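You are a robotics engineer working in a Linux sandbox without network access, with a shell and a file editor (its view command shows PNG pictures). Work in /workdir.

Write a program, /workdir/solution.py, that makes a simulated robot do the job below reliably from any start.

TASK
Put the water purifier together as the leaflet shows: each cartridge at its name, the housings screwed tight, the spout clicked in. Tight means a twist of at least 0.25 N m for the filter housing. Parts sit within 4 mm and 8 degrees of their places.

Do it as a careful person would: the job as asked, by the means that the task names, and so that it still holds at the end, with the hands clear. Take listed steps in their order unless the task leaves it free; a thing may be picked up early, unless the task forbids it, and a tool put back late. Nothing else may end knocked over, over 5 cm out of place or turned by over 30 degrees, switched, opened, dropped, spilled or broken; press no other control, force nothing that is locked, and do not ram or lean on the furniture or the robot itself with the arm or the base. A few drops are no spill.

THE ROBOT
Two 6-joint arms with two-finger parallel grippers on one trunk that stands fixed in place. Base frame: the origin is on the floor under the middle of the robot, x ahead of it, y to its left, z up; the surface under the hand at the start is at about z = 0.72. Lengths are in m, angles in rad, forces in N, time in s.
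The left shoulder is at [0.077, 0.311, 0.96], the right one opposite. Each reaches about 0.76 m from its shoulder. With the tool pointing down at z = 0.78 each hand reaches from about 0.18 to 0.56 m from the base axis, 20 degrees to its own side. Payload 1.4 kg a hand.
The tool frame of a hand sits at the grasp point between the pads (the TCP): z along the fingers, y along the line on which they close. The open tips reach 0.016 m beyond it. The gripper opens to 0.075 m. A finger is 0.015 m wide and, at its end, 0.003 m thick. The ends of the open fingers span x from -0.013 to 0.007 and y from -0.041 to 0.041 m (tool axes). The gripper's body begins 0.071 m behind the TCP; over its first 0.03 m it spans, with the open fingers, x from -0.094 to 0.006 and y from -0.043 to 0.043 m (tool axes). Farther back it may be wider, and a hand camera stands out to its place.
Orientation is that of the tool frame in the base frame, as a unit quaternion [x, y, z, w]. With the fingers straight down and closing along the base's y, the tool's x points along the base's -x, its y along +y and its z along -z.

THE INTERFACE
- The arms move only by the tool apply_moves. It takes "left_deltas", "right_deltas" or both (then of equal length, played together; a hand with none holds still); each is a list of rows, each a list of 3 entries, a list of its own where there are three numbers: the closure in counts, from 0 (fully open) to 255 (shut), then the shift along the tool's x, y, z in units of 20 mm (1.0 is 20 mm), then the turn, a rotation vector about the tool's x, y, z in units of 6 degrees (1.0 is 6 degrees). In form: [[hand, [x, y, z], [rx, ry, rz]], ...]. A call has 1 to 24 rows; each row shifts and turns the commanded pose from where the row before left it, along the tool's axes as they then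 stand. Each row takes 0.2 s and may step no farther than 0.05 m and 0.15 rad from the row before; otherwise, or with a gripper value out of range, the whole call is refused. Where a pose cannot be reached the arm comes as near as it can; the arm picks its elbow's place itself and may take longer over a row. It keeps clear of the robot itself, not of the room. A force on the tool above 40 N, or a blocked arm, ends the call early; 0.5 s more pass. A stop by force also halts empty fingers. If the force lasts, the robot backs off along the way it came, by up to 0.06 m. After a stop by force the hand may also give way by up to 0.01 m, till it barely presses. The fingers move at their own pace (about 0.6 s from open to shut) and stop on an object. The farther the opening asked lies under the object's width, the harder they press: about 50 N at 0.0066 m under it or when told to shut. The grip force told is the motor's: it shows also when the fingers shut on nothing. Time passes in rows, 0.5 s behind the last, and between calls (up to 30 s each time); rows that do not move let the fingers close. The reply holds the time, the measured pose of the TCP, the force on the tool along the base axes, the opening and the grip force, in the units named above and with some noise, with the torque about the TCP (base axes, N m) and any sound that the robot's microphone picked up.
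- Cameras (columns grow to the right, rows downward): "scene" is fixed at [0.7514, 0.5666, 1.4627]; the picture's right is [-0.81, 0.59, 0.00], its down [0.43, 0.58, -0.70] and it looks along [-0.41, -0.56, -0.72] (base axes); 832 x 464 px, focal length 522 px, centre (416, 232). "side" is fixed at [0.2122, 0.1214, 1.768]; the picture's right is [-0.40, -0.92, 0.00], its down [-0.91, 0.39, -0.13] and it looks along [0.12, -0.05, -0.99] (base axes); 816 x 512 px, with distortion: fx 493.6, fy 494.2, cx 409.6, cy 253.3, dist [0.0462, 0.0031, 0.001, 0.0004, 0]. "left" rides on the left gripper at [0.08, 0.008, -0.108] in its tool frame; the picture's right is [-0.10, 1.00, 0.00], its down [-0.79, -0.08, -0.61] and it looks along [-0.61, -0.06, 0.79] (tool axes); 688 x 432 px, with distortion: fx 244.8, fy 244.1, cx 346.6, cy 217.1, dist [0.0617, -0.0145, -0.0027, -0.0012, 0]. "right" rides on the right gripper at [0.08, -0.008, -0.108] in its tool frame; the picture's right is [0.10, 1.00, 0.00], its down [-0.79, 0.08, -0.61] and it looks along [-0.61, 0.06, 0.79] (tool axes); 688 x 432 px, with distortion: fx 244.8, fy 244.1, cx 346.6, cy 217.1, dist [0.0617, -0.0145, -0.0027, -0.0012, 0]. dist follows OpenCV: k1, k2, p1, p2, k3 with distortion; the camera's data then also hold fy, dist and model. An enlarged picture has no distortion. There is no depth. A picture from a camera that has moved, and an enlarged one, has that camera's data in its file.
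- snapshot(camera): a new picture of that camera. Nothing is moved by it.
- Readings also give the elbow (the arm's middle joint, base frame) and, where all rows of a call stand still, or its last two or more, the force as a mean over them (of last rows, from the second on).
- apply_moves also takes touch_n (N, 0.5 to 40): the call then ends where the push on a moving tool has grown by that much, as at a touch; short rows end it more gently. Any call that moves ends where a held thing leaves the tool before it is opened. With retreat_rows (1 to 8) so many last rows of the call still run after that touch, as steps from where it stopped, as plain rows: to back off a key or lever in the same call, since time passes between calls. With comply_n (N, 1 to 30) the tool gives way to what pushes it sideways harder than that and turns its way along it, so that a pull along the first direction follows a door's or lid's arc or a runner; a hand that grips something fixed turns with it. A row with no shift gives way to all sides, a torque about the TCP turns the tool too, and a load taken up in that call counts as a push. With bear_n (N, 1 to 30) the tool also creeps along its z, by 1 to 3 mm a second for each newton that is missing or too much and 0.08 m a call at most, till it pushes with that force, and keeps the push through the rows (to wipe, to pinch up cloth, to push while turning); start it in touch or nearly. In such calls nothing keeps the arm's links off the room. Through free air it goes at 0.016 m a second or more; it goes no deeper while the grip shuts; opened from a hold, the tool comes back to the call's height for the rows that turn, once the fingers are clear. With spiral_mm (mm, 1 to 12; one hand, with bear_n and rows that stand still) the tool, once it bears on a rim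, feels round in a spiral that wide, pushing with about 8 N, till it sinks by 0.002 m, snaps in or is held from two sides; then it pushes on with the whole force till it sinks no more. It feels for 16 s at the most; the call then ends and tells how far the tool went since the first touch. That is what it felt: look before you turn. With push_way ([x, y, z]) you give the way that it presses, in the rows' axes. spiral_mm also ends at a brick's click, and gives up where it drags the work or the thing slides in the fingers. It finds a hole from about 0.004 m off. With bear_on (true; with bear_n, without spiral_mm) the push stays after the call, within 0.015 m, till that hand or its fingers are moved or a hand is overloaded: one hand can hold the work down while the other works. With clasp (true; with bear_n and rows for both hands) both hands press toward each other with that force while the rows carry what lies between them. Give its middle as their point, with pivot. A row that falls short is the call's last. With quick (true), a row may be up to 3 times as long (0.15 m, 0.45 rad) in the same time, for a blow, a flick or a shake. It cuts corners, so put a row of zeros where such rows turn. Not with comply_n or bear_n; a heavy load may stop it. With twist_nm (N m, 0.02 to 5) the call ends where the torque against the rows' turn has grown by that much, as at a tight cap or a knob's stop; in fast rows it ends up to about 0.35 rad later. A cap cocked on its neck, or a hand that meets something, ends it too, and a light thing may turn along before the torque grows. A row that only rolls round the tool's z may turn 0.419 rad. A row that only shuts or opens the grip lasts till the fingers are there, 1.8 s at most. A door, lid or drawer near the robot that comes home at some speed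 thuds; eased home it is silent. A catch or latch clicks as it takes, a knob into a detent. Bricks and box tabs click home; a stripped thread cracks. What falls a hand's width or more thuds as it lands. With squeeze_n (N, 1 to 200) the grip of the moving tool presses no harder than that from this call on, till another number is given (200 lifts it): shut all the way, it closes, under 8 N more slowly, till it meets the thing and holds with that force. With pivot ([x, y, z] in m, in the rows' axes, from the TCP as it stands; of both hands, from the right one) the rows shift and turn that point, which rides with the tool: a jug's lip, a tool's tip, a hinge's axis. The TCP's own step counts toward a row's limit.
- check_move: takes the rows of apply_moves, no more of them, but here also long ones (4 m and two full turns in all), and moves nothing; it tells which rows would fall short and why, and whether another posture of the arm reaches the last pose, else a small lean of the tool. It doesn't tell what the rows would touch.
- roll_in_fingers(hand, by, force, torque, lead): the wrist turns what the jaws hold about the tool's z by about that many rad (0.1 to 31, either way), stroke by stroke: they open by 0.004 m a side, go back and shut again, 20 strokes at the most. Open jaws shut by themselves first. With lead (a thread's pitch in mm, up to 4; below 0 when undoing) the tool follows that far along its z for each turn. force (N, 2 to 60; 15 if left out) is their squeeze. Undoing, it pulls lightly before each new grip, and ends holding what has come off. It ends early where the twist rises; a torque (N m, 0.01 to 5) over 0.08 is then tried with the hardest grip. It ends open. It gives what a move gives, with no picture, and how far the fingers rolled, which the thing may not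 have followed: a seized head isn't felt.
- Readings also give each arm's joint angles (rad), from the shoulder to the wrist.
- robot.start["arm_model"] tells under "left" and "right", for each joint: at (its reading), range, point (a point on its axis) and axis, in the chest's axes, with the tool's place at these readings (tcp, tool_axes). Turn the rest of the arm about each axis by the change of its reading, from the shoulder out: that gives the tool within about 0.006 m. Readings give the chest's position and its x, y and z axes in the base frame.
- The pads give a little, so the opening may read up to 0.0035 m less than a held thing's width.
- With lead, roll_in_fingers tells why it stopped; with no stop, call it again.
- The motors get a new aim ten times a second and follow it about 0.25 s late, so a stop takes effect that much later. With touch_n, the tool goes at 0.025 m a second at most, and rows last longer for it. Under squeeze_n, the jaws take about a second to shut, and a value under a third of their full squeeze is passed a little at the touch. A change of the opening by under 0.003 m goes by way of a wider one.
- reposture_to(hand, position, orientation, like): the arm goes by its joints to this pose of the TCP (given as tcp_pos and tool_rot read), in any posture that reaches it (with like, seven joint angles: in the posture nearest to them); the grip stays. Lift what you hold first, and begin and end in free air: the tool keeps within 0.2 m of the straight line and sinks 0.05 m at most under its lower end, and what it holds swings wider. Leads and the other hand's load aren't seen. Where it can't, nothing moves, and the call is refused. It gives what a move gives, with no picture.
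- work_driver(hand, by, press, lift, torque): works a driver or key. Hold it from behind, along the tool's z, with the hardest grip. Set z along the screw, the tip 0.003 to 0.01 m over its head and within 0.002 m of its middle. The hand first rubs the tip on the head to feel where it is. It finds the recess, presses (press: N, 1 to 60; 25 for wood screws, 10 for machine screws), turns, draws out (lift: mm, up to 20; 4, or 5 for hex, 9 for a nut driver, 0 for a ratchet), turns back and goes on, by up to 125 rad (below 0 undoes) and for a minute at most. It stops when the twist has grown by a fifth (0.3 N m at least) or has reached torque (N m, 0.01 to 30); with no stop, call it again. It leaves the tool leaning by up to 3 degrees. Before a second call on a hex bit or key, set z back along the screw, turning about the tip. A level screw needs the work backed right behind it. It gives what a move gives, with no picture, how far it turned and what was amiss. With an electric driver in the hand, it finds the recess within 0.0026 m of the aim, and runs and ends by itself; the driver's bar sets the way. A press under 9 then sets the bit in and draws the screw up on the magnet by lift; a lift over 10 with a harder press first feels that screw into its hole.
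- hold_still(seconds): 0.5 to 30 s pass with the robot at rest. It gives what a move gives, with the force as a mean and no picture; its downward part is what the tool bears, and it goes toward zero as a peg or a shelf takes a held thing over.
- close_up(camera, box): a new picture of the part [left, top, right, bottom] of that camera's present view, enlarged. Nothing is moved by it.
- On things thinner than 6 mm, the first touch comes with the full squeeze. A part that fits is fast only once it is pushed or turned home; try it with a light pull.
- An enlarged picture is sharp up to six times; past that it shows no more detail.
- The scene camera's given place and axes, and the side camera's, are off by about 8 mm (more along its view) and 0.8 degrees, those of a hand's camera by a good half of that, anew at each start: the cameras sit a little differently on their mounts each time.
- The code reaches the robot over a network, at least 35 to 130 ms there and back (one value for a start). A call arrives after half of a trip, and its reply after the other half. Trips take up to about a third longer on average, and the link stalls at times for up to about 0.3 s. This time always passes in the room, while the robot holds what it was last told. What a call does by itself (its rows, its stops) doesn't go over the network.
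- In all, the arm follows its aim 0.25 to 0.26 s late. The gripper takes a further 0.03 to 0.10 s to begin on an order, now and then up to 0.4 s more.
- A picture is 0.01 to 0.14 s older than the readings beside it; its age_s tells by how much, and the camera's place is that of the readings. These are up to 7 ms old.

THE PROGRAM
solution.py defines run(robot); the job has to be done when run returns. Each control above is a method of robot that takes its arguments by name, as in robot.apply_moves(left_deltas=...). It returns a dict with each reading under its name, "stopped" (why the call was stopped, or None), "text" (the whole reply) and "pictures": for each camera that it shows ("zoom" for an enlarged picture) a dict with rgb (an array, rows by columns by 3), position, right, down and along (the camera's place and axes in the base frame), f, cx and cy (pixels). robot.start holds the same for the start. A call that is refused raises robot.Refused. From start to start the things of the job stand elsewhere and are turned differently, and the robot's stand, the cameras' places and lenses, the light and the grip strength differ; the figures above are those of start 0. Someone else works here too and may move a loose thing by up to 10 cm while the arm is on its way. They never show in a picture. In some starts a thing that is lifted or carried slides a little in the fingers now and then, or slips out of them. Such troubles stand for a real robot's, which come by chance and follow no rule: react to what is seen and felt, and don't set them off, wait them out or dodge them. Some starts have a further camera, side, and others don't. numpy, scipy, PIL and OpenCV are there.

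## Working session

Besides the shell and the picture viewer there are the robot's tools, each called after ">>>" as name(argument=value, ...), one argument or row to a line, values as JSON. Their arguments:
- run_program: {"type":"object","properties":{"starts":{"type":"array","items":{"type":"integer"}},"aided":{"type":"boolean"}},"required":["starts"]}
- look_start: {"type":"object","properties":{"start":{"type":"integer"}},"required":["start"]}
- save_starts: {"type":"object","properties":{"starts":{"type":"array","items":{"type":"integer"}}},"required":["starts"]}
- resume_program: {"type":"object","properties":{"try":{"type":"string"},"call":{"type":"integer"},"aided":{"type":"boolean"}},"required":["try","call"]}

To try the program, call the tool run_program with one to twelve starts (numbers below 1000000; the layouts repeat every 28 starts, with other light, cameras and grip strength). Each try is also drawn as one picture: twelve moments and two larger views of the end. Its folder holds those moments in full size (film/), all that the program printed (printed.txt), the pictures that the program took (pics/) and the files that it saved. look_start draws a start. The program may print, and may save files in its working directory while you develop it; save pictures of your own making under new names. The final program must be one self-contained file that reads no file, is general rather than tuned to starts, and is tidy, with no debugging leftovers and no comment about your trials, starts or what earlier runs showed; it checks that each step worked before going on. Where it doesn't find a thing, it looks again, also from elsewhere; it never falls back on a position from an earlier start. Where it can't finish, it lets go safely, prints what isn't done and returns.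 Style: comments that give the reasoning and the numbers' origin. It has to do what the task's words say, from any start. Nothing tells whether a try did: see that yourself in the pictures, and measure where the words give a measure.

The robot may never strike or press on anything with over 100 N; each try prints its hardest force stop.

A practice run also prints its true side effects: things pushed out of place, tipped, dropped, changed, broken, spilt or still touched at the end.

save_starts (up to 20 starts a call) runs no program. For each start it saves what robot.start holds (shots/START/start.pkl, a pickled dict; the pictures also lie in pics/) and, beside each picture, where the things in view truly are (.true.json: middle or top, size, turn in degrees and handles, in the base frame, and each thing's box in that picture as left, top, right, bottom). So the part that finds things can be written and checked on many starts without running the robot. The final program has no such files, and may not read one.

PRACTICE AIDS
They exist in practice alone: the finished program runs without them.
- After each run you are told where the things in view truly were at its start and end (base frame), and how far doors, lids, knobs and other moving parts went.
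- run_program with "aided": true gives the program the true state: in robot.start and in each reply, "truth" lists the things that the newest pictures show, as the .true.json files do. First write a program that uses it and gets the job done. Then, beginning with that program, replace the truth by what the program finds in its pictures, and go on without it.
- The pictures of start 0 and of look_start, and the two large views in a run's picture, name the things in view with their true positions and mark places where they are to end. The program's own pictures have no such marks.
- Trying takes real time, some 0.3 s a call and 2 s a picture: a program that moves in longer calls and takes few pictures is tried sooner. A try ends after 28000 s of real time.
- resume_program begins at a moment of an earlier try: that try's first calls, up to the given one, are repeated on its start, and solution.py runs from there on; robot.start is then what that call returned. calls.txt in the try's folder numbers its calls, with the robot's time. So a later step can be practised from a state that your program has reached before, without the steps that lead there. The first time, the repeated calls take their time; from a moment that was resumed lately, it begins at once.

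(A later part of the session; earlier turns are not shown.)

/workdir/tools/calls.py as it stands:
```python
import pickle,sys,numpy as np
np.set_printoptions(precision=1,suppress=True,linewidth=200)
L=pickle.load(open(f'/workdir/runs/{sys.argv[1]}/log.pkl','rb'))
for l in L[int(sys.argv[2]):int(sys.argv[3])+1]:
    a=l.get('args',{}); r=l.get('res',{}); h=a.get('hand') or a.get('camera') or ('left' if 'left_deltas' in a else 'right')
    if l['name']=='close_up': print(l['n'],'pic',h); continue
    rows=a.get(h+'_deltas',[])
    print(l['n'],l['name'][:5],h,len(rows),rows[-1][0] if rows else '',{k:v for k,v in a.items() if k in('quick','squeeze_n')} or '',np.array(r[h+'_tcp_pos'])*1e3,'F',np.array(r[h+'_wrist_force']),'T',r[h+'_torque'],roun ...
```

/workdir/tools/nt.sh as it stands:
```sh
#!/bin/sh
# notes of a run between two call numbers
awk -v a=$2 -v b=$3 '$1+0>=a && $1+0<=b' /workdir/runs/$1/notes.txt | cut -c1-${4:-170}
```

>>> run_program(
  starts=[0,1,2,3,4,5,7,8,9,10,11,12],
  aided=true,
)

```text
start 0: the program ran to its end; ended at 1448 s after 809 calls; force stops 0; side effects: none; picture: runs/030_start0/film.png
truly, at the start (base frame, m): purifier base middle [0.357, -0.06, 0.745], turned 26.0 degrees; seal ring middle [0.363, 0.251, 0.738], turned -95.0 degrees; sediment cartridge middle [0.405, 0.445, 0.77], turned -48.0 degrees; end plug middle [0.236, 0.099, 0.733], turned -8.0 degrees; seal ring middle [0.453, 0.243, 0.738], turned -95.0 degrees; carbon cartridge middle [0.482, 0.387, 0.778], turned -22.0 degrees; end plug middle [0.568, 0.024, 0.733], turned -44.0 degrees; seal ring middle [0.542, 0.235, 0.738], turned -95.0 degrees; mineral cartridge middle [0.265, 0.344, 0.77], turned -43.0 degrees; end plug middle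 [0.477, 0.115, 0.733], turned -111.0 degrees; filter housing middle [0.33, -0.253, 0.794], turned -94.0 degrees; filter housing middle [0.435, -0.271, 0.794], turned -74.0 degrees; filter housing middle [0.592, -0.192, 0.786], turned -177.0 degrees; purifier spout middle [0.315, -0.342, 0.834], turned -94.0 degrees; housing board middle [0.417, -0.299, 0.736], turned -94.0 degrees; side rail middle [0.44, 0.611, 0.742], turned 0.0 degrees
truly, at the end (base frame, m): purifier base middle [0.354, -0.057, 0.745], turned 24.0 degrees; seal ring middle [0.261, -0.09, 0.752], turned -173.0 degrees; sediment cartridge middle [0.261, -0.09, 0.8], turned 161.0 degrees; end plug middle [0.261, -0.09, 0.852], turned -9.0 degrees; seal ring middle [0.414, -0.022, 0.752], turned -154.0 degrees; carbon cartridge middle [0.338, -0.056, 0.8], turned -77.0 degrees; end plug middle [0.338, -0.056, 0.852], turned -77.0 degrees; seal ring middle [0.338, -0.056, 0.752], turned -143.0 degrees; mineral cartridge middle [0.414, -0.022, 0.8], turned -166.0 degrees; end plug middle [0.415, -0.022, 0.852], turned -128.0 degrees; filter housing middle [0.261, -0.09, 0.821], turned -77.0 degrees; filter housing middle [0.414, -0.021, 0.821], turned -10.0 degrees; filter housing middle [0.338, -0.056, 0.821], turned -161.0 degrees; purifier spout middle [0.457, -0.003, 0.853], turned 12.0 degrees; housing board middle [0.416, -0.299, 0.736], turned -94.0 degrees; cartridge board middle [0.458, 0.307, 0.731], turned -95.0 degrees
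Mishap: the spout is not in its socket.
The purifier is put together.
time 1447.7 calls 810 809 wall 2738 robot 2460 cpu 135

start 1: the program ran to its end; ended at 2470 s after 1276 calls; force stops 0; side effects: none; picture: runs/030_start1/film.png
truly, at the start (base frame, m): purifier base middle [0.313, -0.122, 0.745], turned 1.0 degrees; seal ring middle [0.282, 0.12, 0.738], turned -94.0 degrees; sediment cartridge middle [0.398, 0.22, 0.778], turned -99.0 degrees; end plug middle [0.257, -0.016, 0.733], turned 59.0 degrees; seal ring middle [0.372, 0.113, 0.738], turned -94.0 degrees; carbon cartridge middle [0.505, 0.259, 0.778], turned 142.0 degrees; end plug middle [0.535, -0.03, 0.733], turned -144.0 degrees; seal ring middle [0.462, 0.107, 0.738], turned -94.0 degrees; mineral cartridge middle [0.316, 0.35, 0.737], turned -1.0 degrees; end plug middle [0.466, 0.028, 0.733], turned -45.0 degrees; filter housing middle [0.401, -0.262, 0.786], turned 102.0 degrees; filter housing middle [0.45, -0.362, 0.794], turned -76.0 degrees; filter housing middle [0.68, -0.405, 0.746], turned 102.0 degrees; purifier spout middle [0.36, -0.492, 0.834], turned -82.0 degrees; side rail middle [0.39, 0.511, 0.742], turned 0.0 degrees; side rail middle [0.39, 0.565, 0.742], turned 0.0 degrees
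truly, at the end (base frame, m): purifier base middle [0.296, -0.134, 0.745], turned 4.0 degrees; seal ring middle [0.197, -0.133, 0.752], turned -179.0 degrees; sediment cartridge middle [0.198, -0.132, 0.8], turned 112.0 degrees; end plug middle [0.282, -0.127, 0.852], turned 46.0 degrees; seal ring middle [0.365, -0.122, 0.752], turned -114.0 degrees; carbon cartridge middle [0.282, -0.127, 0.8], turned 68.0 degrees; end plug middle [0.198, -0.132, 0.853], turned -147.0 degrees; seal ring middle [0.282, -0.127, 0.752], turned -140.0 degrees; mineral cartridge middle [0.365, -0.122, 0.8], turned -120.0 degrees; end plug middle [0.366, -0.122, 0.852], turned -44.0 degrees; filter housing middle [0.282, -0.127, 0.821], turned 159.0 degrees; filter housing middle [0.366, -0.121, 0.821], turned -26.0 degrees; filter housing middle [0.194, -0.135, 0.829], turned 119.0 degrees; purifier spout middle [0.36, -0.492, 0.834], turned -82.0 degrees; side rail middle [0.39, 0.511, 0.742], turned 0.0 degrees; side rail middle [0.39, 0.565, 0.742], turned 0.0 degrees
Mishap: the base is not where it was.
Mishap: the housing does not sit right.
Mishap: the housing does not sit right.
Mishap: the housing is not where it was.
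Mishap: the housing is not where it was.
Mishap: the housing is not where it was.
Mishap: the housing is not to be seen.
Mishap: the housing is not to be seen.
Giving up: five attempts have failed.
CAP
time 2469.7 calls 1277 1276 wall 4069 robot 3458 cpu 427

start 2: the program ran to its end; ended at 2074 s after 969 calls; force stops 0; side effects: none; picture: runs/030_start2/film.png
truly, at the start (base frame, m): purifier base middle [0.397, 0.007, 0.745], turned 171.0 degrees; seal ring middle [0.416, 0.167, 0.738], turned -87.0 degrees; sediment cartridge middle [0.431, 0.314, 0.778], turned 100.0 degrees; end plug middle [0.616, 0.066, 0.733], turned -156.0 degrees; seal ring middle [0.506, 0.172, 0.738], turned -87.0 degrees; carbon cartridge middle [0.53, 0.41, 0.737], turned 89.0 degrees; end plug middle [0.585, -0.037, 0.733], turned 176.0 degrees; seal ring middle [0.596, 0.177, 0.738], turned -87.0 degrees; mineral cartridge middle [0.316, 0.308, 0.77], turned -180.0 degrees; end plug middle [0.357, 0.25, 0.733], turned -67.0 degrees; filter housing middle [0.353, -0.241, 0.786], turned -175.0 degrees; filter housing middle [0.456, -0.163, 0.786], turned 38.0 degrees; filter housing middle [0.612, -0.398, 0.794], turned 23.0 degrees; purifier spout middle [0.387, -0.46, 0.834], turned -106.0 degrees; post cap middle [0.355, 0.632, 0.737], turned -90.0 degrees; corner post middle [0.355, 0.695, 0.793], turned -90.0 degrees
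truly, at the end (base frame, m): purifier base middle [0.414, 0.042, 0.745], turned 153.0 degrees; seal ring middle [0.498, -0.01, 0.752], turned -121.0 degrees; sediment cartridge middle [0.498, -0.01, 0.8], turned 9.0 degrees; end plug middle [0.348, 0.067, 0.852], turned 154.0 degrees; seal ring middle [0.423, 0.028, 0.752], turned -126.0 degrees; carbon cartridge middle [0.423, 0.028, 0.8], turned -66.0 degrees; end plug middle [0.423, 0.028, 0.852], turned 178.0 degrees; seal ring middle [0.349, 0.067, 0.752], turned -143.0 degrees; mineral cartridge middle [0.348, 0.067, 0.8], turned 73.0 degrees; end plug middle [0.498, -0.01, 0.852], turned -123.0 degrees; filter housing middle [0.423, 0.029, 0.821], turned 154.0 degrees; filter housing middle [0.498, -0.01, 0.821], turned 52.0 degrees; filter housing middle [0.348, 0.067, 0.821], turned 46.0 degrees; purifier spout middle [0.293, 0.098, 0.853], turned 176.0 degrees; housing board middle [0.495, -0.439, 0.736], turned -106.0 degrees; side rail middle [0.49, 0.511, 0.742], turned 0.0 degrees
Mishap: the base is not where it was.
Mishap: the base is not where it was.
Mishap: the base is not where it was.
Mishap: the base is not where it was.
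Mishap: the base is not where it was.
Giving up: five attempts have failed.
Not done: turn the spout to the front.
time 2074.1 calls 970 969 wall 3671 robot 3080 cpu 400

start 3: the program ran to its end; ended at 2078 s after 1063 calls; force stops 0; side effects: none; picture: runs/030_start3/film.png
truly, at the start (base frame, m): purifier base middle [0.469, 0.001, 0.745], turned 171.0 degrees; seal ring middle [0.38, 0.242, 0.738], turned -91.0 degrees; sediment cartridge middle [0.472, 0.367, 0.778], turned -91.0 degrees; end plug middle [0.323, 0.126, 0.733], turned -11.0 degrees; seal ring middle [0.47, 0.241, 0.738], turned -91.0 degrees; carbon cartridge middle [0.55, 0.399, 0.778], turned -26.0 degrees; end plug middle [0.58, 0.154, 0.733], turned 16.0 degrees; seal ring middle [0.56, 0.239, 0.738], turned -91.0 degrees; mineral cartridge middle [0.448, 0.46, 0.77], turned 74.0 degrees; end plug middle [0.319, 0.284, 0.733], turned 157.0 degrees; filter housing middle [0.41, -0.155, 0.786], turned 44.0 degrees; filter housing middle [0.521, -0.355, 0.794], turned 72.0 degrees; filter housing middle [0.593, -0.129, 0.747], turned -61.0 degrees; purifier spout middle [0.361, -0.351, 0.834], turned -103.0 degrees; housing board middle [0.467, -0.324, 0.736], turned -103.0 degrees; side rail middle [0.49, 0.611, 0.742], turned 0.0 degrees
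truly, at the end (base frame, m): purifier base middle [0.466, 0.023, 0.745], turned 160.0 degrees; seal ring middle [0.477, 0.01, 0.752], turned -123.0 degrees; sediment cartridge middle [0.556, -0.018, 0.8], turned -160.0 degrees; end plug middle [0.556, -0.018, 0.852], turned -57.0 degrees; seal ring middle [0.556, -0.019, 0.752], turned -130.0 degrees; carbon cartridge middle [0.477, 0.011, 0.8], turned -78.0 degrees; end plug middle [0.477, 0.011, 0.852], turned -22.0 degrees; seal ring middle [0.398, 0.039, 0.752], turned -141.0 degrees; mineral cartridge middle [0.398, 0.039, 0.8], turned 22.0 degrees; end plug middle [0.398, 0.04, 0.852], turned 107.0 degrees; filter housing middle [0.556, -0.018, 0.821], turned 15.0 degrees; filter housing middle [0.477, 0.01, 0.821], turned 106.0 degrees; filter housing middle [0.398, 0.039, 0.821], turned -90.0 degrees; purifier spout middle [0.32, 0.049, 0.853], turned -124.0 degrees; housing board middle [0.467, -0.324, 0.736], turned -103.0 degrees; cartridge board middle [0.471, 0.305, 0.731], turned -91.0 degrees
Mishap: stopped in row 19 (left hand): the held thing left the tool; the commanded pose is now the measured one.
Mishap: the base is not where it was.
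Mishap: the base is not where it was.
Mishap: the base is not where it was.
Mishap: the base is not where it was.
Giving up: five attempts have failed.
Not done: turn the spout to the front.
time 2077.8 calls 1064 1063 wall 3727 robot 3106 cpu 411

start 4: the program ran to its end; ended at 1650 s after 912 calls; force stops 0; side effects: none; picture: runs/030_start4/film.png
truly, at the start (base frame, m): purifier base middle [0.45, -0.127, 0.745], turned -91.0 degrees; seal ring middle [0.343, 0.083, 0.738], turned -91.0 degrees; sediment cartridge middle [0.428, 0.186, 0.778], turned -70.0 degrees; end plug middle [0.354, 0.293, 0.733], turned -92.0 degrees; seal ring middle [0.433, 0.082, 0.738], turned -91.0 degrees; carbon cartridge middle [0.499, 0.302, 0.77], turned -178.0 degrees; end plug middle [0.57, -0.051, 0.733], turned 9.0 degrees; seal ring middle [0.523, 0.081, 0.738], turned -91.0 degrees; mineral cartridge middle [0.278, 0.261, 0.77], turned -99.0 degrees; end plug middle [0.538, 0.263, 0.733], turned -176.0 degrees; filter housing middle [0.278, -0.313, 0.786], turned -33.0 degrees; filter housing middle [0.344, -0.315, 0.747], turned -165.0 degrees; filter housing middle [0.582, -0.223, 0.786], turned -41.0 degrees; purifier spout middle [0.284, -0.545, 0.834], turned -78.0 degrees; corner post middle [0.305, 0.645, 0.793], turned -90.0 degrees; post cap middle [0.305, 0.582, 0.737], turned -90.0 degrees
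truly, at the end (base frame, m): purifier base middle [0.448, -0.127, 0.745], turned -90.0 degrees; seal ring middle [0.457, -0.03, 0.752], turned -113.0 degrees; sediment cartridge middle [0.456, -0.029, 0.8], turned -96.0 degrees; end plug middle [0.417, 0.052, 0.741], turned 173.0 degrees; seal ring middle [0.457, -0.113, 0.752], turned -94.0 degrees; carbon cartridge middle [0.456, -0.113, 0.8], turned 134.0 degrees; end plug middle [0.456, -0.113, 0.852], turned -38.0 degrees; seal ring middle [0.456, -0.197, 0.752], turned -124.0 degrees; mineral cartridge middle [0.456, -0.197, 0.8], turned -178.0 degrees; end plug middle [0.455, -0.197, 0.852], turned 51.0 degrees; filter housing middle [0.456, -0.113, 0.821], turned 112.0 degrees; filter housing middle [0.456, -0.197, 0.821], turned 66.0 degrees; filter housing middle [0.457, -0.029, 0.821], turned -68.0 degrees; purifier spout middle [0.454, -0.249, 0.853], turned -91.0 degrees; housing board middle [0.37, -0.476, 0.736], turned -78.0 degrees; side rail middle [0.44, 0.461, 0.742], turned 0.0 degrees
Mishap: the housing does not come to rest over its place.
The purifier is put together.
time 1649.7 calls 913 912 wall 3077 robot 2731 cpu 191

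start 5: the program ran to its end; ended at 1434 s after 727 calls; force stops 0; side effects: none; picture: runs/030_start5/film.png
truly, at the start (base frame, m): purifier base middle [0.414, 0.045, 0.745], turned 143.0 degrees; seal ring middle [0.385, 0.256, 0.738], turned -90.0 degrees; sediment cartridge middle [0.512, 0.471, 0.77], turned -132.0 degrees; end plug middle [0.294, 0.228, 0.733], turned 30.0 degrees; seal ring middle [0.475, 0.256, 0.738], turned -90.0 degrees; carbon cartridge middle [0.648, 0.392, 0.77], turned 80.0 degrees; end plug middle [0.319, 0.379, 0.733], turned -89.0 degrees; seal ring middle [0.565, 0.256, 0.738], turned -90.0 degrees; mineral cartridge middle [0.382, 0.448, 0.77], turned 28.0 degrees; end plug middle [0.599, 0.097, 0.733], turned 68.0 degrees; filter housing middle [0.358, -0.156, 0.786], turned 76.0 degrees; filter housing middle [0.449, -0.321, 0.794], turned 160.0 degrees; filter housing middle [0.559, -0.155, 0.786], turned 36.0 degrees; purifier spout middle [0.364, -0.35, 0.834], turned -106.0 degrees; post cap middle [0.355, 0.732, 0.737], turned -90.0 degrees; corner post middle [0.355, 0.795, 0.793], turned -90.0 degrees
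truly, at the end (base frame, m): purifier base middle [0.456, 0.127, 0.745], turned -175.0 degrees; seal ring middle [0.471, 0.121, 0.752], turned -74.0 degrees; sediment cartridge middle [0.555, 0.128, 0.8], turned -172.0 degrees; end plug middle [0.387, 0.113, 0.852], turned 86.0 degrees; seal ring middle [0.554, 0.128, 0.752], turned -86.0 degrees; carbon cartridge middle [0.471, 0.12, 0.8], turned 79.0 degrees; end plug middle [0.471, 0.12, 0.852], turned -112.0 degrees; seal ring middle [0.387, 0.113, 0.752], turned -79.0 degrees; mineral cartridge middle [0.387, 0.113, 0.8], turned 5.0 degrees; end plug middle [0.555, 0.127, 0.852], turned 83.0 degrees; filter housing middle [0.471, 0.12, 0.821], turned 135.0 degrees; filter housing middle [0.387, 0.113, 0.821], turned -97.0 degrees; filter housing middle [0.555, 0.127, 0.821], turned 76.0 degrees; purifier spout middle [0.337, 0.111, 0.853], turned -179.0 degrees; housing board middle [0.472, -0.329, 0.736], turned -106.0 degrees; cartridge board middle [0.475, 0.32, 0.731], turned -90.0 degrees
Mishap: the spout is not in its socket.
Mishap: the base is not where it was.
The purifier is put together.
time 1434.1 calls 728 727 wall 2736 robot 2421 cpu 170

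start 7: the program ran to its end; ended at 1769 s after 893 calls; force stops 0; side effects: none; picture: runs/030_start7/film.png
truly, at the start (base frame, m): purifier base middle [0.405, -0.059, 0.745], turned -93.0 degrees; seal ring middle [0.287, 0.155, 0.738], turned -90.0 degrees; sediment cartridge middle [0.344, 0.377, 0.77], turned -95.0 degrees; end plug middle [0.251, -0.056, 0.733], turned -115.0 degrees; seal ring middle [0.375, 0.156, 0.738], turned -90.0 degrees; carbon cartridge middle [0.502, 0.309, 0.778], turned 40.0 degrees; end plug middle [0.208, 0.014, 0.732], turned 129.0 degrees; seal ring middle [0.465, 0.156, 0.738], turned -90.0 degrees; mineral cartridge middle [0.221, 0.074, 0.738], turned 82.0 degrees; end plug middle [0.383, 0.254, 0.741], turned 70.0 degrees; filter housing middle [0.269, -0.331, 0.794], turned -134.0 degrees; filter housing middle [0.392, -0.302, 0.794], turned 141.0 degrees; filter housing middle [0.5, -0.372, 0.794], turned 89.0 degrees; purifier spout middle [0.297, -0.447, 0.834], turned -84.0 degrees; cartridge board middle [0.375, 0.22, 0.731], turned -90.0 degrees; housing board middle [0.389, -0.387, 0.736], turned -84.0 degrees
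truly, at the end (base frame, m): purifier base middle [0.405, -0.059, 0.745], turned -94.0 degrees; seal ring middle [0.409, -0.129, 0.752], turned -120.0 degrees; sediment cartridge middle [0.419, 0.038, 0.8], turned -162.0 degrees; end plug middle [0.413, -0.045, 0.852], turned -154.0 degrees; seal ring middle [0.419, 0.038, 0.752], turned -110.0 degrees; carbon cartridge middle [0.414, -0.045, 0.8], turned -24.0 degrees; end plug middle [0.408, -0.13, 0.852], turned 121.0 degrees; seal ring middle [0.414, -0.046, 0.752], turned -114.0 degrees; mineral cartridge middle [0.408, -0.13, 0.8], turned 143.0 degrees; end plug middle [0.418, 0.038, 0.852], turned 47.0 degrees; filter housing middle [0.409, -0.129, 0.821], turned -7.0 degrees; filter housing middle [0.414, -0.046, 0.821], turned 139.0 degrees; filter housing middle [0.419, 0.038, 0.821], turned 108.0 degrees; purifier spout middle [0.404, -0.183, 0.853], turned -91.0 degrees; housing board middle [0.389, -0.387, 0.736], turned -84.0 degrees; side rail middle [0.39, 0.511, 0.742], turned 0.0 degrees
Mishap: the mineral cartridge is not where it was.
Mishap: the housing is tight but not down on its seal.
Mishap: the housing has slipped in the fingers.
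The purifier is put together.
time 1768.9 calls 894 893 wall 3157 robot 2765 cpu 226

start 8: the program ran to its end; ended at 1740 s after 891 calls; force stops 0; side effects: none; picture: runs/030_start8/film.png
truly, at the start (base frame, m): purifier base middle [0.405, 0.089, 0.745], turned -84.0 degrees; seal ring middle [0.321, 0.305, 0.738], turned -91.0 degrees; sediment cartridge middle [0.375, 0.503, 0.77], turned 87.0 degrees; end plug middle [0.283, 0.034, 0.733], turned -169.0 degrees; seal ring middle [0.411, 0.304, 0.738], turned -91.0 degrees; carbon cartridge middle [0.388, 0.404, 0.778], turned 56.0 degrees; end plug middle [0.59, 0.073, 0.733], turned 121.0 degrees; seal ring middle [0.501, 0.304, 0.738], turned -91.0 degrees; mineral cartridge middle [0.328, 0.409, 0.778], turned 8.0 degrees; end plug middle [0.483, 0.526, 0.733], turned -83.0 degrees; filter housing middle [0.342, -0.249, 0.794], turned -171.0 degrees; filter housing middle [0.484, -0.125, 0.747], turned 176.0 degrees; filter housing middle [0.546, -0.107, 0.747], turned -8.0 degrees; purifier spout middle [0.348, -0.322, 0.834], turned -95.0 degrees; cartridge board middle [0.411, 0.368, 0.731], turned -91.0 degrees; housing board middle [0.45, -0.281, 0.736], turned -95.0 degrees
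truly, at the end (base frame, m): purifier base middle [0.406, 0.09, 0.745], turned -84.0 degrees; seal ring middle [0.404, 0.188, 0.752], turned -105.0 degrees; sediment cartridge middle [0.404, 0.188, 0.8], turned 15.0 degrees; end plug middle [0.412, 0.104, 0.852], turned -128.0 degrees; seal ring middle [0.421, 0.021, 0.752], turned -128.0 degrees; carbon cartridge middle [0.412, 0.104, 0.8], turned -14.0 degrees; end plug middle [0.405, 0.188, 0.852], turned 133.0 degrees; seal ring middle [0.412, 0.104, 0.752], turned -121.0 degrees; mineral cartridge middle [0.42, 0.021, 0.8], turned -11.0 degrees; end plug middle [0.42, 0.021, 0.852], turned -149.0 degrees; filter housing middle [0.42, 0.021, 0.821], turned -173.0 degrees; filter housing middle [0.404, 0.188, 0.821], turned -40.0 degrees; filter housing middle [0.412, 0.105, 0.821], turned -127.0 degrees; purifier spout middle [0.424, -0.029, 0.853], turned -88.0 degrees; cartridge board middle [0.411, 0.368, 0.731], turned -90.0 degrees; tea packet middle [0.43, -0.54, 0.731], turned -82.0 degrees
Mishap: the housing is not to be seen.
Mishap: the housing is not to be seen.
Mishap: the housing is not to be seen.
The purifier is put together.
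time 1739.5 calls 892 891 wall 3079 robot 2668 cpu 248

start 9: the program ran to its end; ended at 2410 s after 1207 calls; force stops 0; side effects: none; picture: runs/030_start9/film.png
truly, at the start (base frame, m): purifier base middle [0.483, -0.071, 0.745], turned 172.0 degrees; seal ring middle [0.355, 0.153, 0.738], turned -87.0 degrees; sediment cartridge middle [0.506, 0.295, 0.778], turned 153.0 degrees; end plug middle [0.374, 0.373, 0.733], turned 153.0 degrees; seal ring middle [0.445, 0.158, 0.738], turned -87.0 degrees; carbon cartridge middle [0.569, 0.319, 0.778], turned -67.0 degrees; end plug middle [0.395, 0.074, 0.733], turned -7.0 degrees; seal ring middle [0.535, 0.164, 0.738], turned -87.0 degrees; mineral cartridge middle [0.434, 0.313, 0.778], turned 81.0 degrees; end plug middle [0.572, 0.38, 0.733], turned -94.0 degrees; filter housing middle [0.28, -0.319, 0.786], turned 173.0 degrees; filter housing middle [0.505, -0.407, 0.794], turned -54.0 degrees; filter housing middle [0.56, -0.308, 0.794], turned 101.0 degrees; purifier spout middle [0.424, -0.471, 0.834], turned -71.0 degrees; cartridge board middle [0.441, 0.222, 0.731], turned -87.0 degrees; housing board middle [0.501, -0.392, 0.736], turned -71.0 degrees
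truly, at the end (base frame, m): purifier base middle [0.513, -0.038, 0.745], turned 151.0 degrees; seal ring middle [0.595, -0.092, 0.752], turned -148.0 degrees; sediment cartridge middle [0.595, -0.092, 0.8], turned 107.0 degrees; end plug middle [0.297, -0.018, 0.732], turned 152.0 degrees; seal ring middle [0.447, -0.012, 0.752], turned -139.0 degrees; carbon cartridge middle [0.521, -0.052, 0.8], turned -158.0 degrees; end plug middle [0.595, -0.092, 0.852], turned -52.0 degrees; seal ring middle [0.521, -0.051, 0.752], turned -130.0 degrees; mineral cartridge middle [0.447, -0.011, 0.8], turned 40.0 degrees; end plug middle [0.521, -0.052, 0.852], turned -135.0 degrees; filter housing middle [0.521, -0.052, 0.821], turned -68.0 degrees; filter housing middle [0.595, -0.092, 0.821], turned -21.0 degrees; filter housing middle [0.447, -0.011, 0.821], turned 78.0 degrees; purifier spout middle [0.383, 0.017, 0.853], turned -165.0 degrees; side rail middle [0.49, 0.511, 0.742], turned 0.0 degrees; housing board middle [0.501, -0.392, 0.736], turned -71.0 degrees
Mishap: the housing has slipped in the fingers.
Mishap: the housing is not where it was.
Mishap: the housing is not to be seen.
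Mishap: the housing is not to be seen.
Mishap: the housing has slipped in the fingers.
Mishap: the base is not where it was.
Mishap: the base is not where it was.
CAP
time 2409.7 calls 1208 1207 wall 4204 robot 3629 cpu 397

start 10: the program ran to its end; ended at 1829 s after 925 calls; force stops 0; side effects: none; picture: runs/030_start10/film.png
truly, at the start (base frame, m): purifier base middle [0.379, 0.083, 0.745], turned -34.0 degrees; seal ring middle [0.335, 0.306, 0.738], turned -90.0 degrees; sediment cartridge middle [0.451, 0.455, 0.778], turned -132.0 degrees; end plug middle [0.568, 0.381, 0.733], turned -98.0 degrees; seal ring middle [0.425, 0.306, 0.738], turned -90.0 degrees; carbon cartridge middle [0.513, 0.514, 0.77], turned 88.0 degrees; end plug middle [0.237, 0.25, 0.733], turned 53.0 degrees; seal ring middle [0.515, 0.306, 0.738], turned -90.0 degrees; mineral cartridge middle [0.221, 0.421, 0.737], turned 85.0 degrees; end plug middle [0.605, 0.319, 0.733], turned -3.0 degrees; filter housing middle [0.276, -0.076, 0.746], turned -179.0 degrees; filter housing middle [0.414, -0.292, 0.794], turned 18.0 degrees; filter housing middle [0.57, -0.13, 0.746], turned -5.0 degrees; purifier spout middle [0.273, -0.305, 0.834], turned -102.0 degrees; housing board middle [0.379, -0.275, 0.736], turned -101.0 degrees; tea packet middle [0.43, -0.54, 0.731], turned -82.0 degrees
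truly, at the end (base frame, m): purifier base middle [0.375, 0.069, 0.745], turned -27.0 degrees; seal ring middle [0.291, 0.12, 0.752], turned -113.0 degrees; sediment cartridge middle [0.292, 0.121, 0.8], turned 162.0 degrees; end plug middle [0.441, 0.046, 0.852], turned -135.0 degrees; seal ring middle [0.366, 0.082, 0.752], turned -122.0 degrees; carbon cartridge middle [0.366, 0.083, 0.8], turned 38.0 degrees; end plug middle [0.292, 0.121, 0.852], turned -46.0 degrees; seal ring middle [0.441, 0.045, 0.752], turned -118.0 degrees; mineral cartridge middle [0.441, 0.045, 0.8], turned 63.0 degrees; end plug middle [0.366, 0.083, 0.852], turned -33.0 degrees; filter housing middle [0.366, 0.083, 0.821], turned -6.0 degrees; filter housing middle [0.441, 0.045, 0.821], turned 99.0 degrees; filter housing middle [0.291, 0.12, 0.821], turned 131.0 degrees; purifier spout middle [0.486, 0.017, 0.852], turned -30.0 degrees; housing board middle [0.379, -0.275, 0.736], turned -102.0 degrees; cartridge board middle [0.424, 0.371, 0.731], turned -90.0 degrees
Mishap: stopped in row 10 (right hand): the held thing left the tool; the commanded pose is now the measured one.
Mishap: the housing has slipped in the fingers.
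Mishap: the base is not where it was.
Mishap: the base has been moved.
The purifier is put together.
time 1828.7 calls 926 925 wall 3193 robot 2794 cpu 226

start 11: the program ran to its end; ended at 2530 s after 1309 calls; force stops 0; side effects: none; picture: runs/030_start11/film.png
truly, at the start (base frame, m): purifier base middle [0.417, -0.14, 0.745], turned -103.0 degrees; seal ring middle [0.273, 0.086, 0.738], turned -87.0 degrees; sediment cartridge middle [0.54, 0.324, 0.77], turned 155.0 degrees; end plug middle [0.266, -0.121, 0.733], turned -67.0 degrees; seal ring middle [0.363, 0.091, 0.738], turned -87.0 degrees; carbon cartridge middle [0.59, 0.189, 0.77], turned 169.0 degrees; end plug middle [0.199, -0.031, 0.733], turned -62.0 degrees; seal ring middle [0.453, 0.095, 0.738], turned -87.0 degrees; mineral cartridge middle [0.31, 0.3, 0.77], turned -85.0 degrees; end plug middle [0.211, 0.112, 0.733], turned -1.0 degrees; filter housing middle [0.216, -0.289, 0.786], turned -97.0 degrees; filter housing middle [0.371, -0.383, 0.794], turned -26.0 degrees; filter housing middle [0.396, -0.477, 0.794], turned 39.0 degrees; purifier spout middle [0.273, -0.496, 0.834], turned -92.0 degrees; housing board middle [0.373, -0.449, 0.736], turned -92.0 degrees; cartridge board middle [0.36, 0.155, 0.731], turned -87.0 degrees
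truly, at the end (base frame, m): purifier base middle [0.414, -0.141, 0.745], turned -104.0 degrees; seal ring middle [0.425, -0.129, 0.752], turned -145.0 degrees; sediment cartridge middle [0.446, -0.047, 0.8], turned 106.0 degrees; end plug middle [0.446, -0.047, 0.852], turned -100.0 degrees; seal ring middle [0.445, -0.047, 0.752], turned -100.0 degrees; carbon cartridge middle [0.425, -0.129, 0.8], turned 158.0 degrees; end plug middle [0.405, -0.21, 0.852], turned -43.0 degrees; seal ring middle [0.404, -0.21, 0.752], turned -93.0 degrees; mineral cartridge middle [0.405, -0.21, 0.8], turned 146.0 degrees; end plug middle [0.425, -0.129, 0.852], turned 80.0 degrees; filter housing middle [0.425, -0.129, 0.821], turned -149.0 degrees; filter housing middle [0.445, -0.047, 0.821], turned 19.0 degrees; filter housing middle [0.401, -0.21, 0.829], turned -158.0 degrees; purifier spout middle [0.273, -0.497, 0.834], turned -92.0 degrees; side rail middle [0.39, 0.461, 0.742], turned 0.0 degrees; side rail middle [0.39, 0.515, 0.742], turned 0.0 degrees
Mishap: the housing is not to be seen.
Mishap: the housing has slipped in the fingers.
Mishap: the housing is not to be seen.
Mishap: the housing is not to be seen.
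Mishap: the housing is not where it was.
Mishap: the housing is not where it was.
CAP
time 2529.5 calls 1310 1309 wall 4202 robot 3515 cpu 506

start 12: the program ran to its end; ended at 1616 s after 861 calls; force stops 0; side effects: none; picture: runs/030_start12/film.png
truly, at the start (base frame, m): purifier base middle [0.52, -0.121, 0.745], turned -98.0 degrees; seal ring middle [0.357, 0.12, 0.738], turned -93.0 degrees; sediment cartridge middle [0.531, 0.352, 0.738], turned -91.0 degrees; end plug middle [0.377, -0.011, 0.733], turned -82.0 degrees; seal ring middle [0.447, 0.115, 0.738], turned -93.0 degrees; carbon cartridge middle [0.569, 0.261, 0.778], turned -102.0 degrees; end plug middle [0.634, 0.152, 0.733], turned -119.0 degrees; seal ring middle [0.536, 0.11, 0.738], turned -93.0 degrees; mineral cartridge middle [0.332, 0.35, 0.77], turned -170.0 degrees; end plug middle [0.394, 0.295, 0.733], turned 10.0 degrees; filter housing middle [0.364, -0.208, 0.746], turned 173.0 degrees; filter housing middle [0.408, -0.436, 0.794], turned 170.0 degrees; filter housing middle [0.654, -0.439, 0.747], turned 65.0 degrees; purifier spout middle [0.315, -0.434, 0.834], turned -114.0 degrees; post cap middle [0.355, 0.632, 0.737], turned -90.0 degrees; corner post middle [0.355, 0.695, 0.793], turned -90.0 degrees
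truly, at the end (base frame, m): purifier base middle [0.519, -0.122, 0.745], turned -98.0 degrees; seal ring middle [0.541, -0.025, 0.752], turned -124.0 degrees; sediment cartridge middle [0.541, -0.026, 0.8], turned -32.0 degrees; end plug middle [0.541, -0.025, 0.852], turned -92.0 degrees; seal ring middle [0.529, -0.109, 0.752], turned -120.0 degrees; carbon cartridge middle [0.529, -0.109, 0.8], turned -140.0 degrees; end plug middle [0.529, -0.109, 0.852], turned -140.0 degrees; seal ring middle [0.518, -0.192, 0.752], turned -133.0 degrees; mineral cartridge middle [0.517, -0.192, 0.8], turned 95.0 degrees; end plug middle [0.517, -0.192, 0.852], turned -71.0 degrees; filter housing middle [0.529, -0.109, 0.821], turned 171.0 degrees; filter housing middle [0.541, -0.026, 0.821], turned -76.0 degrees; filter housing middle [0.517, -0.192, 0.821], turned -39.0 degrees; purifier spout middle [0.508, -0.244, 0.853], turned -98.0 degrees; housing board middle [0.425, -0.428, 0.736], turned -114.0 degrees; side rail middle [0.49, 0.511, 0.742], turned 0.0 degrees
The purifier is put together.
time 1616.3 calls 862 861 wall 2972 robot 2630 cpu 199
```

```bash
cd /workdir; cat tools/bm.py | head -20; python3 tools/bm.py 030_start0 030_start2 030_start3 030_start5 030_start9 030_start1 030_start10 | cut -c1-420; for s in 0 2 3 5 9 1 10; do echo -n "S$s: "; grep "=====" runs/030_start$s/notes.txt | tail -8 | awk '{printf "%s:%s-%s ", $1, $3, $(NF-1)}'; echo; done
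```

```text
import pickle,sys
for run in sys.argv[1:]:
    L=pickle.load(open(f'/workdir/runs/{run}/log.pkl','rb')); last=None; out=[]
    for l in L:
        T=(l or {}).get('res',{}).get('truth') or []
        if isinstance(T,dict): T=[t for v in T.values() for t in v]
        b=[[round(t['centre'][0]*1e3),round(t['centre'][1]*1e3),round(t['yaw'])] for t in T if t['name']=='purifier base'][:1]
        if b and (not last or max(abs(x-y) for x,y in zip(b[0],last))>1): last=b[0]; out.append('%d:%s'%(l['n'],last))
    print(run,' '.join(out))
030_start0 0:[357, -60, 26] 478:[355, -58, 25] 490:[353, -56, 24] 756:[354, -58, 24]
030_start2 0:[397, 7, 171] 747:[399, 11, 169] 748:[407, 24, 162] 750:[409, 26, 161] 900:[414, 42, 153]
030_start3 0:[469, 1, 171] 726:[467, 3, 171] 856:[467, 17, 164] 857:[466, 23, 160]
030_start5 0:[414, 45, 143] 654:[418, 49, 146] 655:[434, 72, 159] 656:[455, 130, -174] 659:[456, 127, -175]
030_start9 0:[483, -71, 172] 1141:[510, -44, 153] 1142:[512, -42, 151] 1144:[513, -38, 151]
030_start1 0:[313, -122, 1] 561:[308, -125, 1] 704:[303, -128, 3] 776:[296, -134, 4]
030_start10 0:[379, 83, -34] 874:[375, 70, -27]
S0: 378:fit-3 414:tighten-3 498:fit-2 524:tighten-2 603:fit-1 632:tighten-1 704:click-in 748:turn-front 
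S2: 362:fit-1 395:tighten-1 483:fit-2 524:tighten-2 596:fit-3 628:tighten-3 699:click-in 738:turn-front 
S3: 377:fit-1 412:tighten-1 526:fit-2 555:tighten-2 642:fit-3 746:tighten-3 816:click-in 845:turn-front 
S5: 297:fit-1 334:tighten-1 415:fit-2 445:tighten-2 515:fit-3 543:tighten-3 613:click-in 645:turn-front 
S9: 401:fit-1 487:tighten-1 593:fit-2 744:tighten-2 820:fit-3 1024:tighten-3 1099:click-in 1131:turn-front 
S1: 273:fit-3 325:fit-2 368:fit-1 400:fit-3 429:tighten-3 511:fit-2 871:tighten-2 943:fit-1 
S10: 406:fit-3 466:tighten-3 544:fit-2 587:tighten-2 656:fit-1 711:tighten-1 791:click-in 862:turn-front 
```

```bash
cd /workdir; sh tools/nt.sh 030_start5 645 662 150; python3 tools/calls.py 030_start5 646 661 | cut -c1-140;  python3 tools/calls.py 030_start2 739 752 | cut -c1-140; ls runs/030_start5/fit_06[4-6]* runs/030_start2/fit_07[3-5]*
```

```text
645 observe base (0.67 52)
645   surprise 3.9 shift [-0.3 -0.3  3.4]
645 observe spout (0.85 220)
645 examine spout ((0.8524 1 0 37)) 1 [0.287 0.092 0.872] [ 0. -0.  1.]
645 wall 2377 robot 2123
645 ===== turn the spout to the front 1232
645 SPOUT YAW -105.9
645 SWIVEL left 2 105.9
645 travel right 1 1 1 [ 0.3 -0.4  1. ]
647 travel left 1 2 1 [0.277 0.106 0.977]
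650 observe base (0.92 86)
650   surprise 1.8 shift [-0.3 -0.4  1. ]
652 settle [ 0.243  0.141 -0.646] -> [ 0.243  0.141 -0.646] [ 0.233  0.055 -0.029] 0
653 gripped spout 0.0082 47.7
654 SOUND (heard: pop)
656 SOUND (heard: snap)
659 SOUND (heard: pop)
661 observe base None
661 observe spout (0.55 168)
661 examine spout ((0.5504 1 0 140)) 1 [0.287 0.092 0.872] [ 0. -0.  1.]
661 travel left 1 1 1 [0.4 0.1 1. ]
646 apply right 24 190  [ 320.9 -413.1 1010. ] F [ 4.7 -0.9  2. ] T [0.1, -0.01, 0.07] 18.7  
647 apply right 4 190  [ 315.6 -418.4 1009.8] F [ 4.  -0.3  2.1] T [0.09, 0.03, 0.08] 18.7  
648 apply left 17 184  [285.1 105.7 976.3] F [0.5 1.4 1.7] T [0.02, 0.1, -0.03] 21.3  
649 repos left 0   [285.1 105.9 976.6] F [ 0.1  0.5 -0.1] T [-0.01, 0.01, 0.0] 21.3  
650 pic left
651 apply left 12 184  [294.4  94.  913.9] F [0.7 1.4 1.5] T [0.03, 0.06, -0.02] 21.3  
652 apply left 5 184  [295.5  92.5 902.4] F [0.5 1.1 1.6] T [-0.01, 0.1, 0.01] 21.3  
653 apply left 2 255 {'squeeze_n': 50} [294.8  92.4 902.2] F [-1.   0.5  5.9] T [-0.01, 0.1, 0.0] 8.2  
654 apply left 24 255  [294.6  92.  902.5] F [ 1.9 -2.1  0.5] T [-0.05, -0.09, -0.07] 8.2 pop 
655 apply left 24 255  [297.6  87.  902.4] F [ 0.8 -1.2  1.6] T [-0.1, -0.14, -0.07] 8.0  
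656 apply left 20 255  [313.   84.8 903.7] F [ 5.8 -1.2  0.8] T [0.3, 0.57, -0.6] 7.9 snap 
657 apply left 1 255  [315.5  84.1 904.1] F [ 3.4  0.1 -3. ] T [0.1, 1.02, -0.29] 7.9  
658 apply left 1 255  [315.8  84.4 904. ] F [ 2.9  0.5 -2.4] T [0.16, 1.03, -0.24] 7.9  
659 apply left 2 184 {'squeeze_n': 200} [317.4  82.4 904.2] F [ 1.2 -1.4  0.1] T [-0.02, -0.02, -0.01] 20.9 pop 
660 apply left 10 184  [300.8  73.2 976.4] F [ 0.1 -0.3 -3. ] T [-0.07, 0.01, -0.02] 20.9  
661 pic left
739 apply right 24 190  [ 320.6 -402.4 1010.7] F [ 4.  -1.6  1.8] T [-0.04, -0.05, 0.04] 18.8  
740 apply right 5 190  [ 311.7 -413.2 1011.6] F [ 4.9 -1.3  3.1] T [-0.06, -0.03, 0.03] 18.8  
741 apply left 18 184  [245.6   5.1 981.1] F [ 2.7 -2.4  2.4] T [0.07, 0.07, -0.08] 20.5  
742 repos left 0   [245.8   5.3 980.8] F [-0.2 -0.2  0.1] T [-0.02, -0.04, 0.0] 20.5  
743 pic left
744 apply left 12 184  [264.1  -6.7 919.2] F [-0.6 -0.2  2.2] T [0.03, 0.08, 0.06] 20.5  
745 apply left 6 184  [265.9 -10.  907.7] F [-0.4 -0.3  0.7] T [0.06, 0.03, -0.05] 20.5  
746 apply left 2 255 {'squeeze_n': 50} [266.8  -9.  907.4] F [-1.4  0.1  5.8] T [0.0, 0.04, -0.05] 7.8  
747 apply left 24 255  [269.1   3.1 906.4] F [-9.   4.4  5. ] T [-0.01, -1.56, 1.08] 8.4  
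748 apply left 14 255  [277.7  29.1 907. ] F [-10.6   9.2   5.1] T [-0.23, -2.22, 1.32] 9.9  
749 apply left 2 255  [278.6  33.6 907. ] F [-0.5  1.2 -2.3] T [-0.28, -0.37, 0.45] 9.0  
750 apply left 1 255  [278.5  35.9 905.9] F [ 1.3  1.8 -6.2] T [-0.2, -0.01, 0.29] 8.7  
751 apply left 2 184 {'squeeze_n': 200} [278.4  35.9 905.8] F [-0.9  1.1 -0.2] T [-0.01, -0.02, 0.04] 20.8  
752 apply left 10 184  [274.2  50.  979.8] F [-0.9 -0.6 -3.1] T [-0.07, -0.03, 0.06] 20.8  
runs/030_start2/fit_0735.jpg
runs/030_start2/fit_0738.jpg
runs/030_start2/fit_0743.jpg
runs/030_start2/fit_0753.jpg
runs/030_start2/fit_0757.jpg
runs/030_start5/fit_0645.jpg
runs/030_start5/fit_0650.jpg
runs/030_start5/fit_0661.jpg
runs/030_start5/fit_0663.jpg
runs/030_start5/fit_0665.jpg
```

```bash
cd /workdir; sh tools/nt.sh 030_start0 740 810 130 | grep -v "travel\|surprise\|wall"; for s in 4 7 8 10 12 2 3 9; do echo S$s $(grep "SPOUT YAW\|SWIVEL\|SOUND\|CLICK\|UNDER" runs/030_start$s/notes.txt | cut -c1-40 | tr '\n' ';'); done
```

```text
740 held spout (0.84 225 2.1 [-0.4 -3.3  0.3 -0.4  0.2  0.2])
740 observe base (0.92 70)
740 ALIGN spout [0.372 0.114] 3.187 [0.076 0.157] 2
742 PUSH spout 0.012 [ 0.2  0.6 -7.7] [0.6 0.2 1.3]
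743 PUSH spout 0.0189 [  0.1  -0.1 -18.8] [3.5 2.1 4. ]
744 SOUND (heard: snap)
744 CLICK 4 True [1.7 0.7 7.4]
748 observe base (0.71 62)
748 observe spout (0.88 238)
748 examine spout ((0.8811 1 0 6)) 1 [0.436 0.017 0.872] [ 0.    -0.001  1.   ]
748 ===== turn the spout to the front 1339
748 SPOUT YAW -17.21
748 SWIVEL left 6 17.21
752 observe base (0.97 28)
754 settle [ 0.714 -0.267 -0.057] -> [ 0.714 -0.267 -0.057] [-0.097 -0.215  0.188] 0
755 gripped spout 0.0078 50
761 observe base (0.94 31)
761 observe spout (0.83 226)
761 examine spout ((0.8305 1 0 17)) 1 [0.436 0.017 0.872] [ 0. -0.  1.]
761 SPOUT YAW -6.978
761 SWIVEL left 8 6.978
764 observe base (0.94 30)
767 settle [-0.9 -0.1 -1.3] -> [ 0.147 -0.008 -0.14 ] [ 0.154 -0.073  0.323] 1
768 SOUND (heard: pop)
768 gripped spout 0.0078 50.4
769 SOUND (heard: snap)
771 SOUND (heard: pop)
774 observe base (0.96 54)
774 observe spout (0.76 205)
774 examine spout ((0.7561 1 0 20)) 1 [0.436 0.017 0.872] [ 0.001 -0.     1.   ]
774 SITS spout [-0.2 -1.4 -2.7] [-0.26   0.875]
777 observe base (1 46)
777 observe spout (0.73 114)
777 SITS spout [-4.6 -2.4 -1.7] [ 0.486 -0.761]
780 observe base (0.93 38)
780 observe spout (0.79 235)
780 SITS spout [ 0.8 -0.7 -4.8] [-0.1 -2.3]
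780 TROUBLE the spout is not in its socket
780 SPOUT YAW -10.53
780 SWIVEL left 12 10.53
783 observe base (0.93 25)
787 settle [-0.813  0.362 -0.537] -> [0.854 0.769 0.935] [-0.272 -0.277  0.007] 2
788 SOUND (heard: snap)
788 gripped spout 0.0081 50.2
794 observe base (0.86 32)
794 observe spout (0.8 210)
794 examine spout ((0.798 1 0 29)) 1 [0.436 0.017 0.872] [ 0.001 -0.     1.   ]
794 SPOUT YAW 5.655
794 SWIVEL left 12 -5.655
797 observe base (0.94 29)
801 settle [-1.3 -0.3 -0. ] -> [-0.235  0.706  0.541] [ 0.211 -0.252  0.51 ] 2
802 gripped spout 0.0082 50.1
808 observe base (0.97 36)
808 observe spout (0.76 197)
808 examine spout ((0.7572 1 0 22)) 1 [0.436 0.017 0.872] [ 0.001 -0.     1.   ]
808 SPOUT YAW -1.186
S4 907 SOUND (heard: snap);907 CLICK 4 True [ 0.1 -1. 8.8];911 SPOUT YAW -0.7583;
S7 875 UNDER 0.4047 [-4.3 -0.9 -1.9];886 SOUND (heard: snap);886 CLICK 4 True [-1.4 -1.4 8.2];892 SPOUT YAW 0.8678;
S8 867 UNDER 0.2889 [-3.6 -1.3 -1.8];886 SOUND (heard: snap);886 CLICK 4 True [ 2.3 3.1 10.4];890 SPOUT YAW 0.6704;
S10 384 UNDER 2.015 [-0.7 0.6 -3.5];857 CLICK 4 False [2.1 1.4 2.8];858 SOUND (heard: snap);858 CLICK 8 True [-1.5 -0.8 9.4];862 SPOUT YAW -15.37;862 SWIVEL right 13 15.37;879 SPOUT YAW -5.067;879 SWIVEL right 13 5.067;887 SPOUT YAW -5.067;887 SWIVEL right 9 5.067;892 SOUND (heard: pop);910 SPOUT YAW -5.067;910 SWIVEL right 11 5.067;911 SOUND (heard: snap);918 SOUND (heard: pop);919 SOUND (heard: snap);924 SPOUT YAW -3.192;925 SOUND (heard: pop);
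S12 834 UNDER -2.295 [0.47 0.421 0.795];856 SOUND (heard: snap);856 CLICK 4 True [1.2 0.8 6.7];860 SPOUT YAW -0.2345;
S2 731 SOUND (heard: snap);731 CLICK 4 True [ 0.5 -0.8 8.8];738 SPOUT YAW 59;738 SWIVEL left 5 -59;760 SPOUT YAW 9.133;760 SWIVEL right 6 -9.133;768 SPOUT YAW 9.133;768 SWIVEL left 7 -9.133;832 SPOUT YAW 9.133;832 SWIVEL right 12 -9.133;895 SPOUT YAW 9.133;895 SWIVEL left 13 -9.133;900 SOUND (heard: pop);960 SPOUT YAW 9.133;960 SWIVEL right 2 -9.133;
S3 286 UNDER -1.406 [ 6.5 3.9 -0.1];841 SOUND (heard: snap);841 CLICK 4 True [0.5 0.8 9.2];845 SPOUT YAW 75.08;845 SWIVEL left 5 -75.08;861 SPOUT YAW 75.08;861 SWIVEL left 11 -75.08;925 SPOUT YAW 75.08;925 SWIVEL left 3 -75.08;989 SPOUT YAW 75.08;989 SWIVEL left 13 -75.08;1053 SPOUT YAW 75.08;1053 SWIVEL left 9 -75.08;
S9 963 SOUND (heard: thud);1127 SOUND (heard: snap);1127 CLICK 4 True [ 1.6 1.3 10.6];1131 SPOUT YAW 44.44;1131 SWIVEL left 9 -44.44;1151 SPOUT YAW 11.15;1151 SWIVEL right 4 -11.15;1160 SPOUT YAW 11.15;1160 SWIVEL left 9 -11.15;
```

```bash
cd /workdir; sed -n 156,236p src/20_shapes.py
```

```text
        return joined([(edge, self.outline, grazed) for edge, grazed in rims])


class Spout(Lathe):
    """Stem and sleeve on the z axis, and a tube that arches over towards -y. Only its edges
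    between the heights low and high are fitted."""

    tube, arch, shank, tail, plain = 0.004, 0.028, 0.169, 0.012, 0.75

    def __init__(self, low=-1.0, high=1.0):
        super().__init__([(0.005, 0, 0.018), (0.009, 0.018, 0.048)], [0.0005, 0.0015], ANY_STEP)
        self.height, self.middle, self.reach = self.shank + self.arch + self.tube, Z * 0.12, 0.12
        self.low, self.high = low, high

    def blocks(self, at):
        return super().blocks(at) + [
            block(at, 0, 0, 0, self.shank, self.tube),
            block(at @ pose(at=-Y * self.arch), 0, self.arch, self.shank - self.tail, self.height, self.tube)]

    def balls(self):
        points = np.vstack([np.outer(np.arange(0.005, 0.05, 0.012), Z), next(self.centre_line(0.012))])
        return np.column_stack([points, [self.radius] * len(points)])

    def probes(self):
        shank = np.outer(np.arange(0.03, self.shank, 0.012), Z)
        return shank, np.vstack([circle(0.016, z, 1)[0][::2] for z in shank[::2, 2]])

    def centre_line(self, spacing):
        """Points and tangents of the tube."""
        angle = np.arange(0, math.pi, max(spacing, 0.002) / self.arch)
        out = np.stack([0 * angle, np.cos(angle), np.sin(angle)], 1)
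        top, end = Z * self.shank, Z * self.shank - Y * 2 * self.arch
        pieces = [line(Z * (self.solids[-1][2] + 0.004), top, X, spacing)[:2],
                  (top + self.arch * (out - Y), cross(X, out)), line(end, end - Z * self.tail, X, spacing)[:2]]
        return map(np.vstack, zip(*pieces))

    def edges(self, eye, spacing):
        points, tangents = self.centre_line(spacing)
        sight = eye - points
        out = unit(cross(tangents, sight))
        # Where the tube runs along the line of sight it has no clear outline.
        across = np.abs((unit(sight) * tangents).sum(1)) < 0.97
        tube = joined([((points + way * self.tube * out, tangents, way * out), ANY_STEP, across) for way in (-1, 1)])
        # The chamfer on top of the sleeve is its plainest feature.
        radius, _, top = self.solids[-1]
        collar = joined([(circle(radius - inset, top - 0.0015 + inset, spacing * 0.6), ANY_STEP, ALL) for inset in (0, 0.0015)])
        columns = [np.vstack(three) for three in zip(super().edges(eye, spacing), collar, tube)]
        points, to_tail = columns[0], Y * 2 * self.arch
        keep = (points[:, 2] > self.low) & (points[:, 2] < self.high)
        keep &= ~pierces(eye, points, [(self.tube + 0.0005, top + 0.004, self.shank)], 0, 0.96)
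        keep &= ~pierces(eye + to_tail, points + to_tail, [(self.tube + 0.001, self.shank - self.tail - 0.003, self.shank + 0.01)], 0, 0.8)
        return [column[keep] for column in columns]


class StoredSpout(Spout):
    """The spout as it comes: its stem in a square block, sagging towards the arch."""

    half_width, deep, sag = 0.02, 0.019, 0.023

    def __init__(self):
        super().__init__(low=0.02)

    def stance(self, tilt, yaw, floor):
        return upright(0, 0, TABLE + 0.013, yaw) @ pose(about_x(self.sag))

    def blocks(self, at):
        return super().blocks(at) + [block(at, self.half_width, self.half_width, -0.005, self.deep)]

    def edges(self, eye, spacing):
        sides = []
        for rot in about_x(-self.sag) @ about_z(np.arange(4) * math.pi / 2):
            ends = [rot @ [self.half_width, way * 0.9 * self.half_width, self.deep] for way in (-1, 1)]
            edge = line(*ends, rot[:, 0], spacing * 0.6)
            sides.append((edge, ANY_STEP, ~pierces(eye, edge[0], self.solids + [(self.tube, 0, self.shank)], 0, 1)))
        return [np.vstack(pair) for pair in zip(super().edges(eye, spacing), joined(sides))]


class Base:
    """Origin in the middle of the footprint, x towards the spout's socket, the labels at -y."""

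    half_length, half_width, corner, bevel, top = 0.1397, 0.0547, 0.0186, 0.0029, 0.03
```

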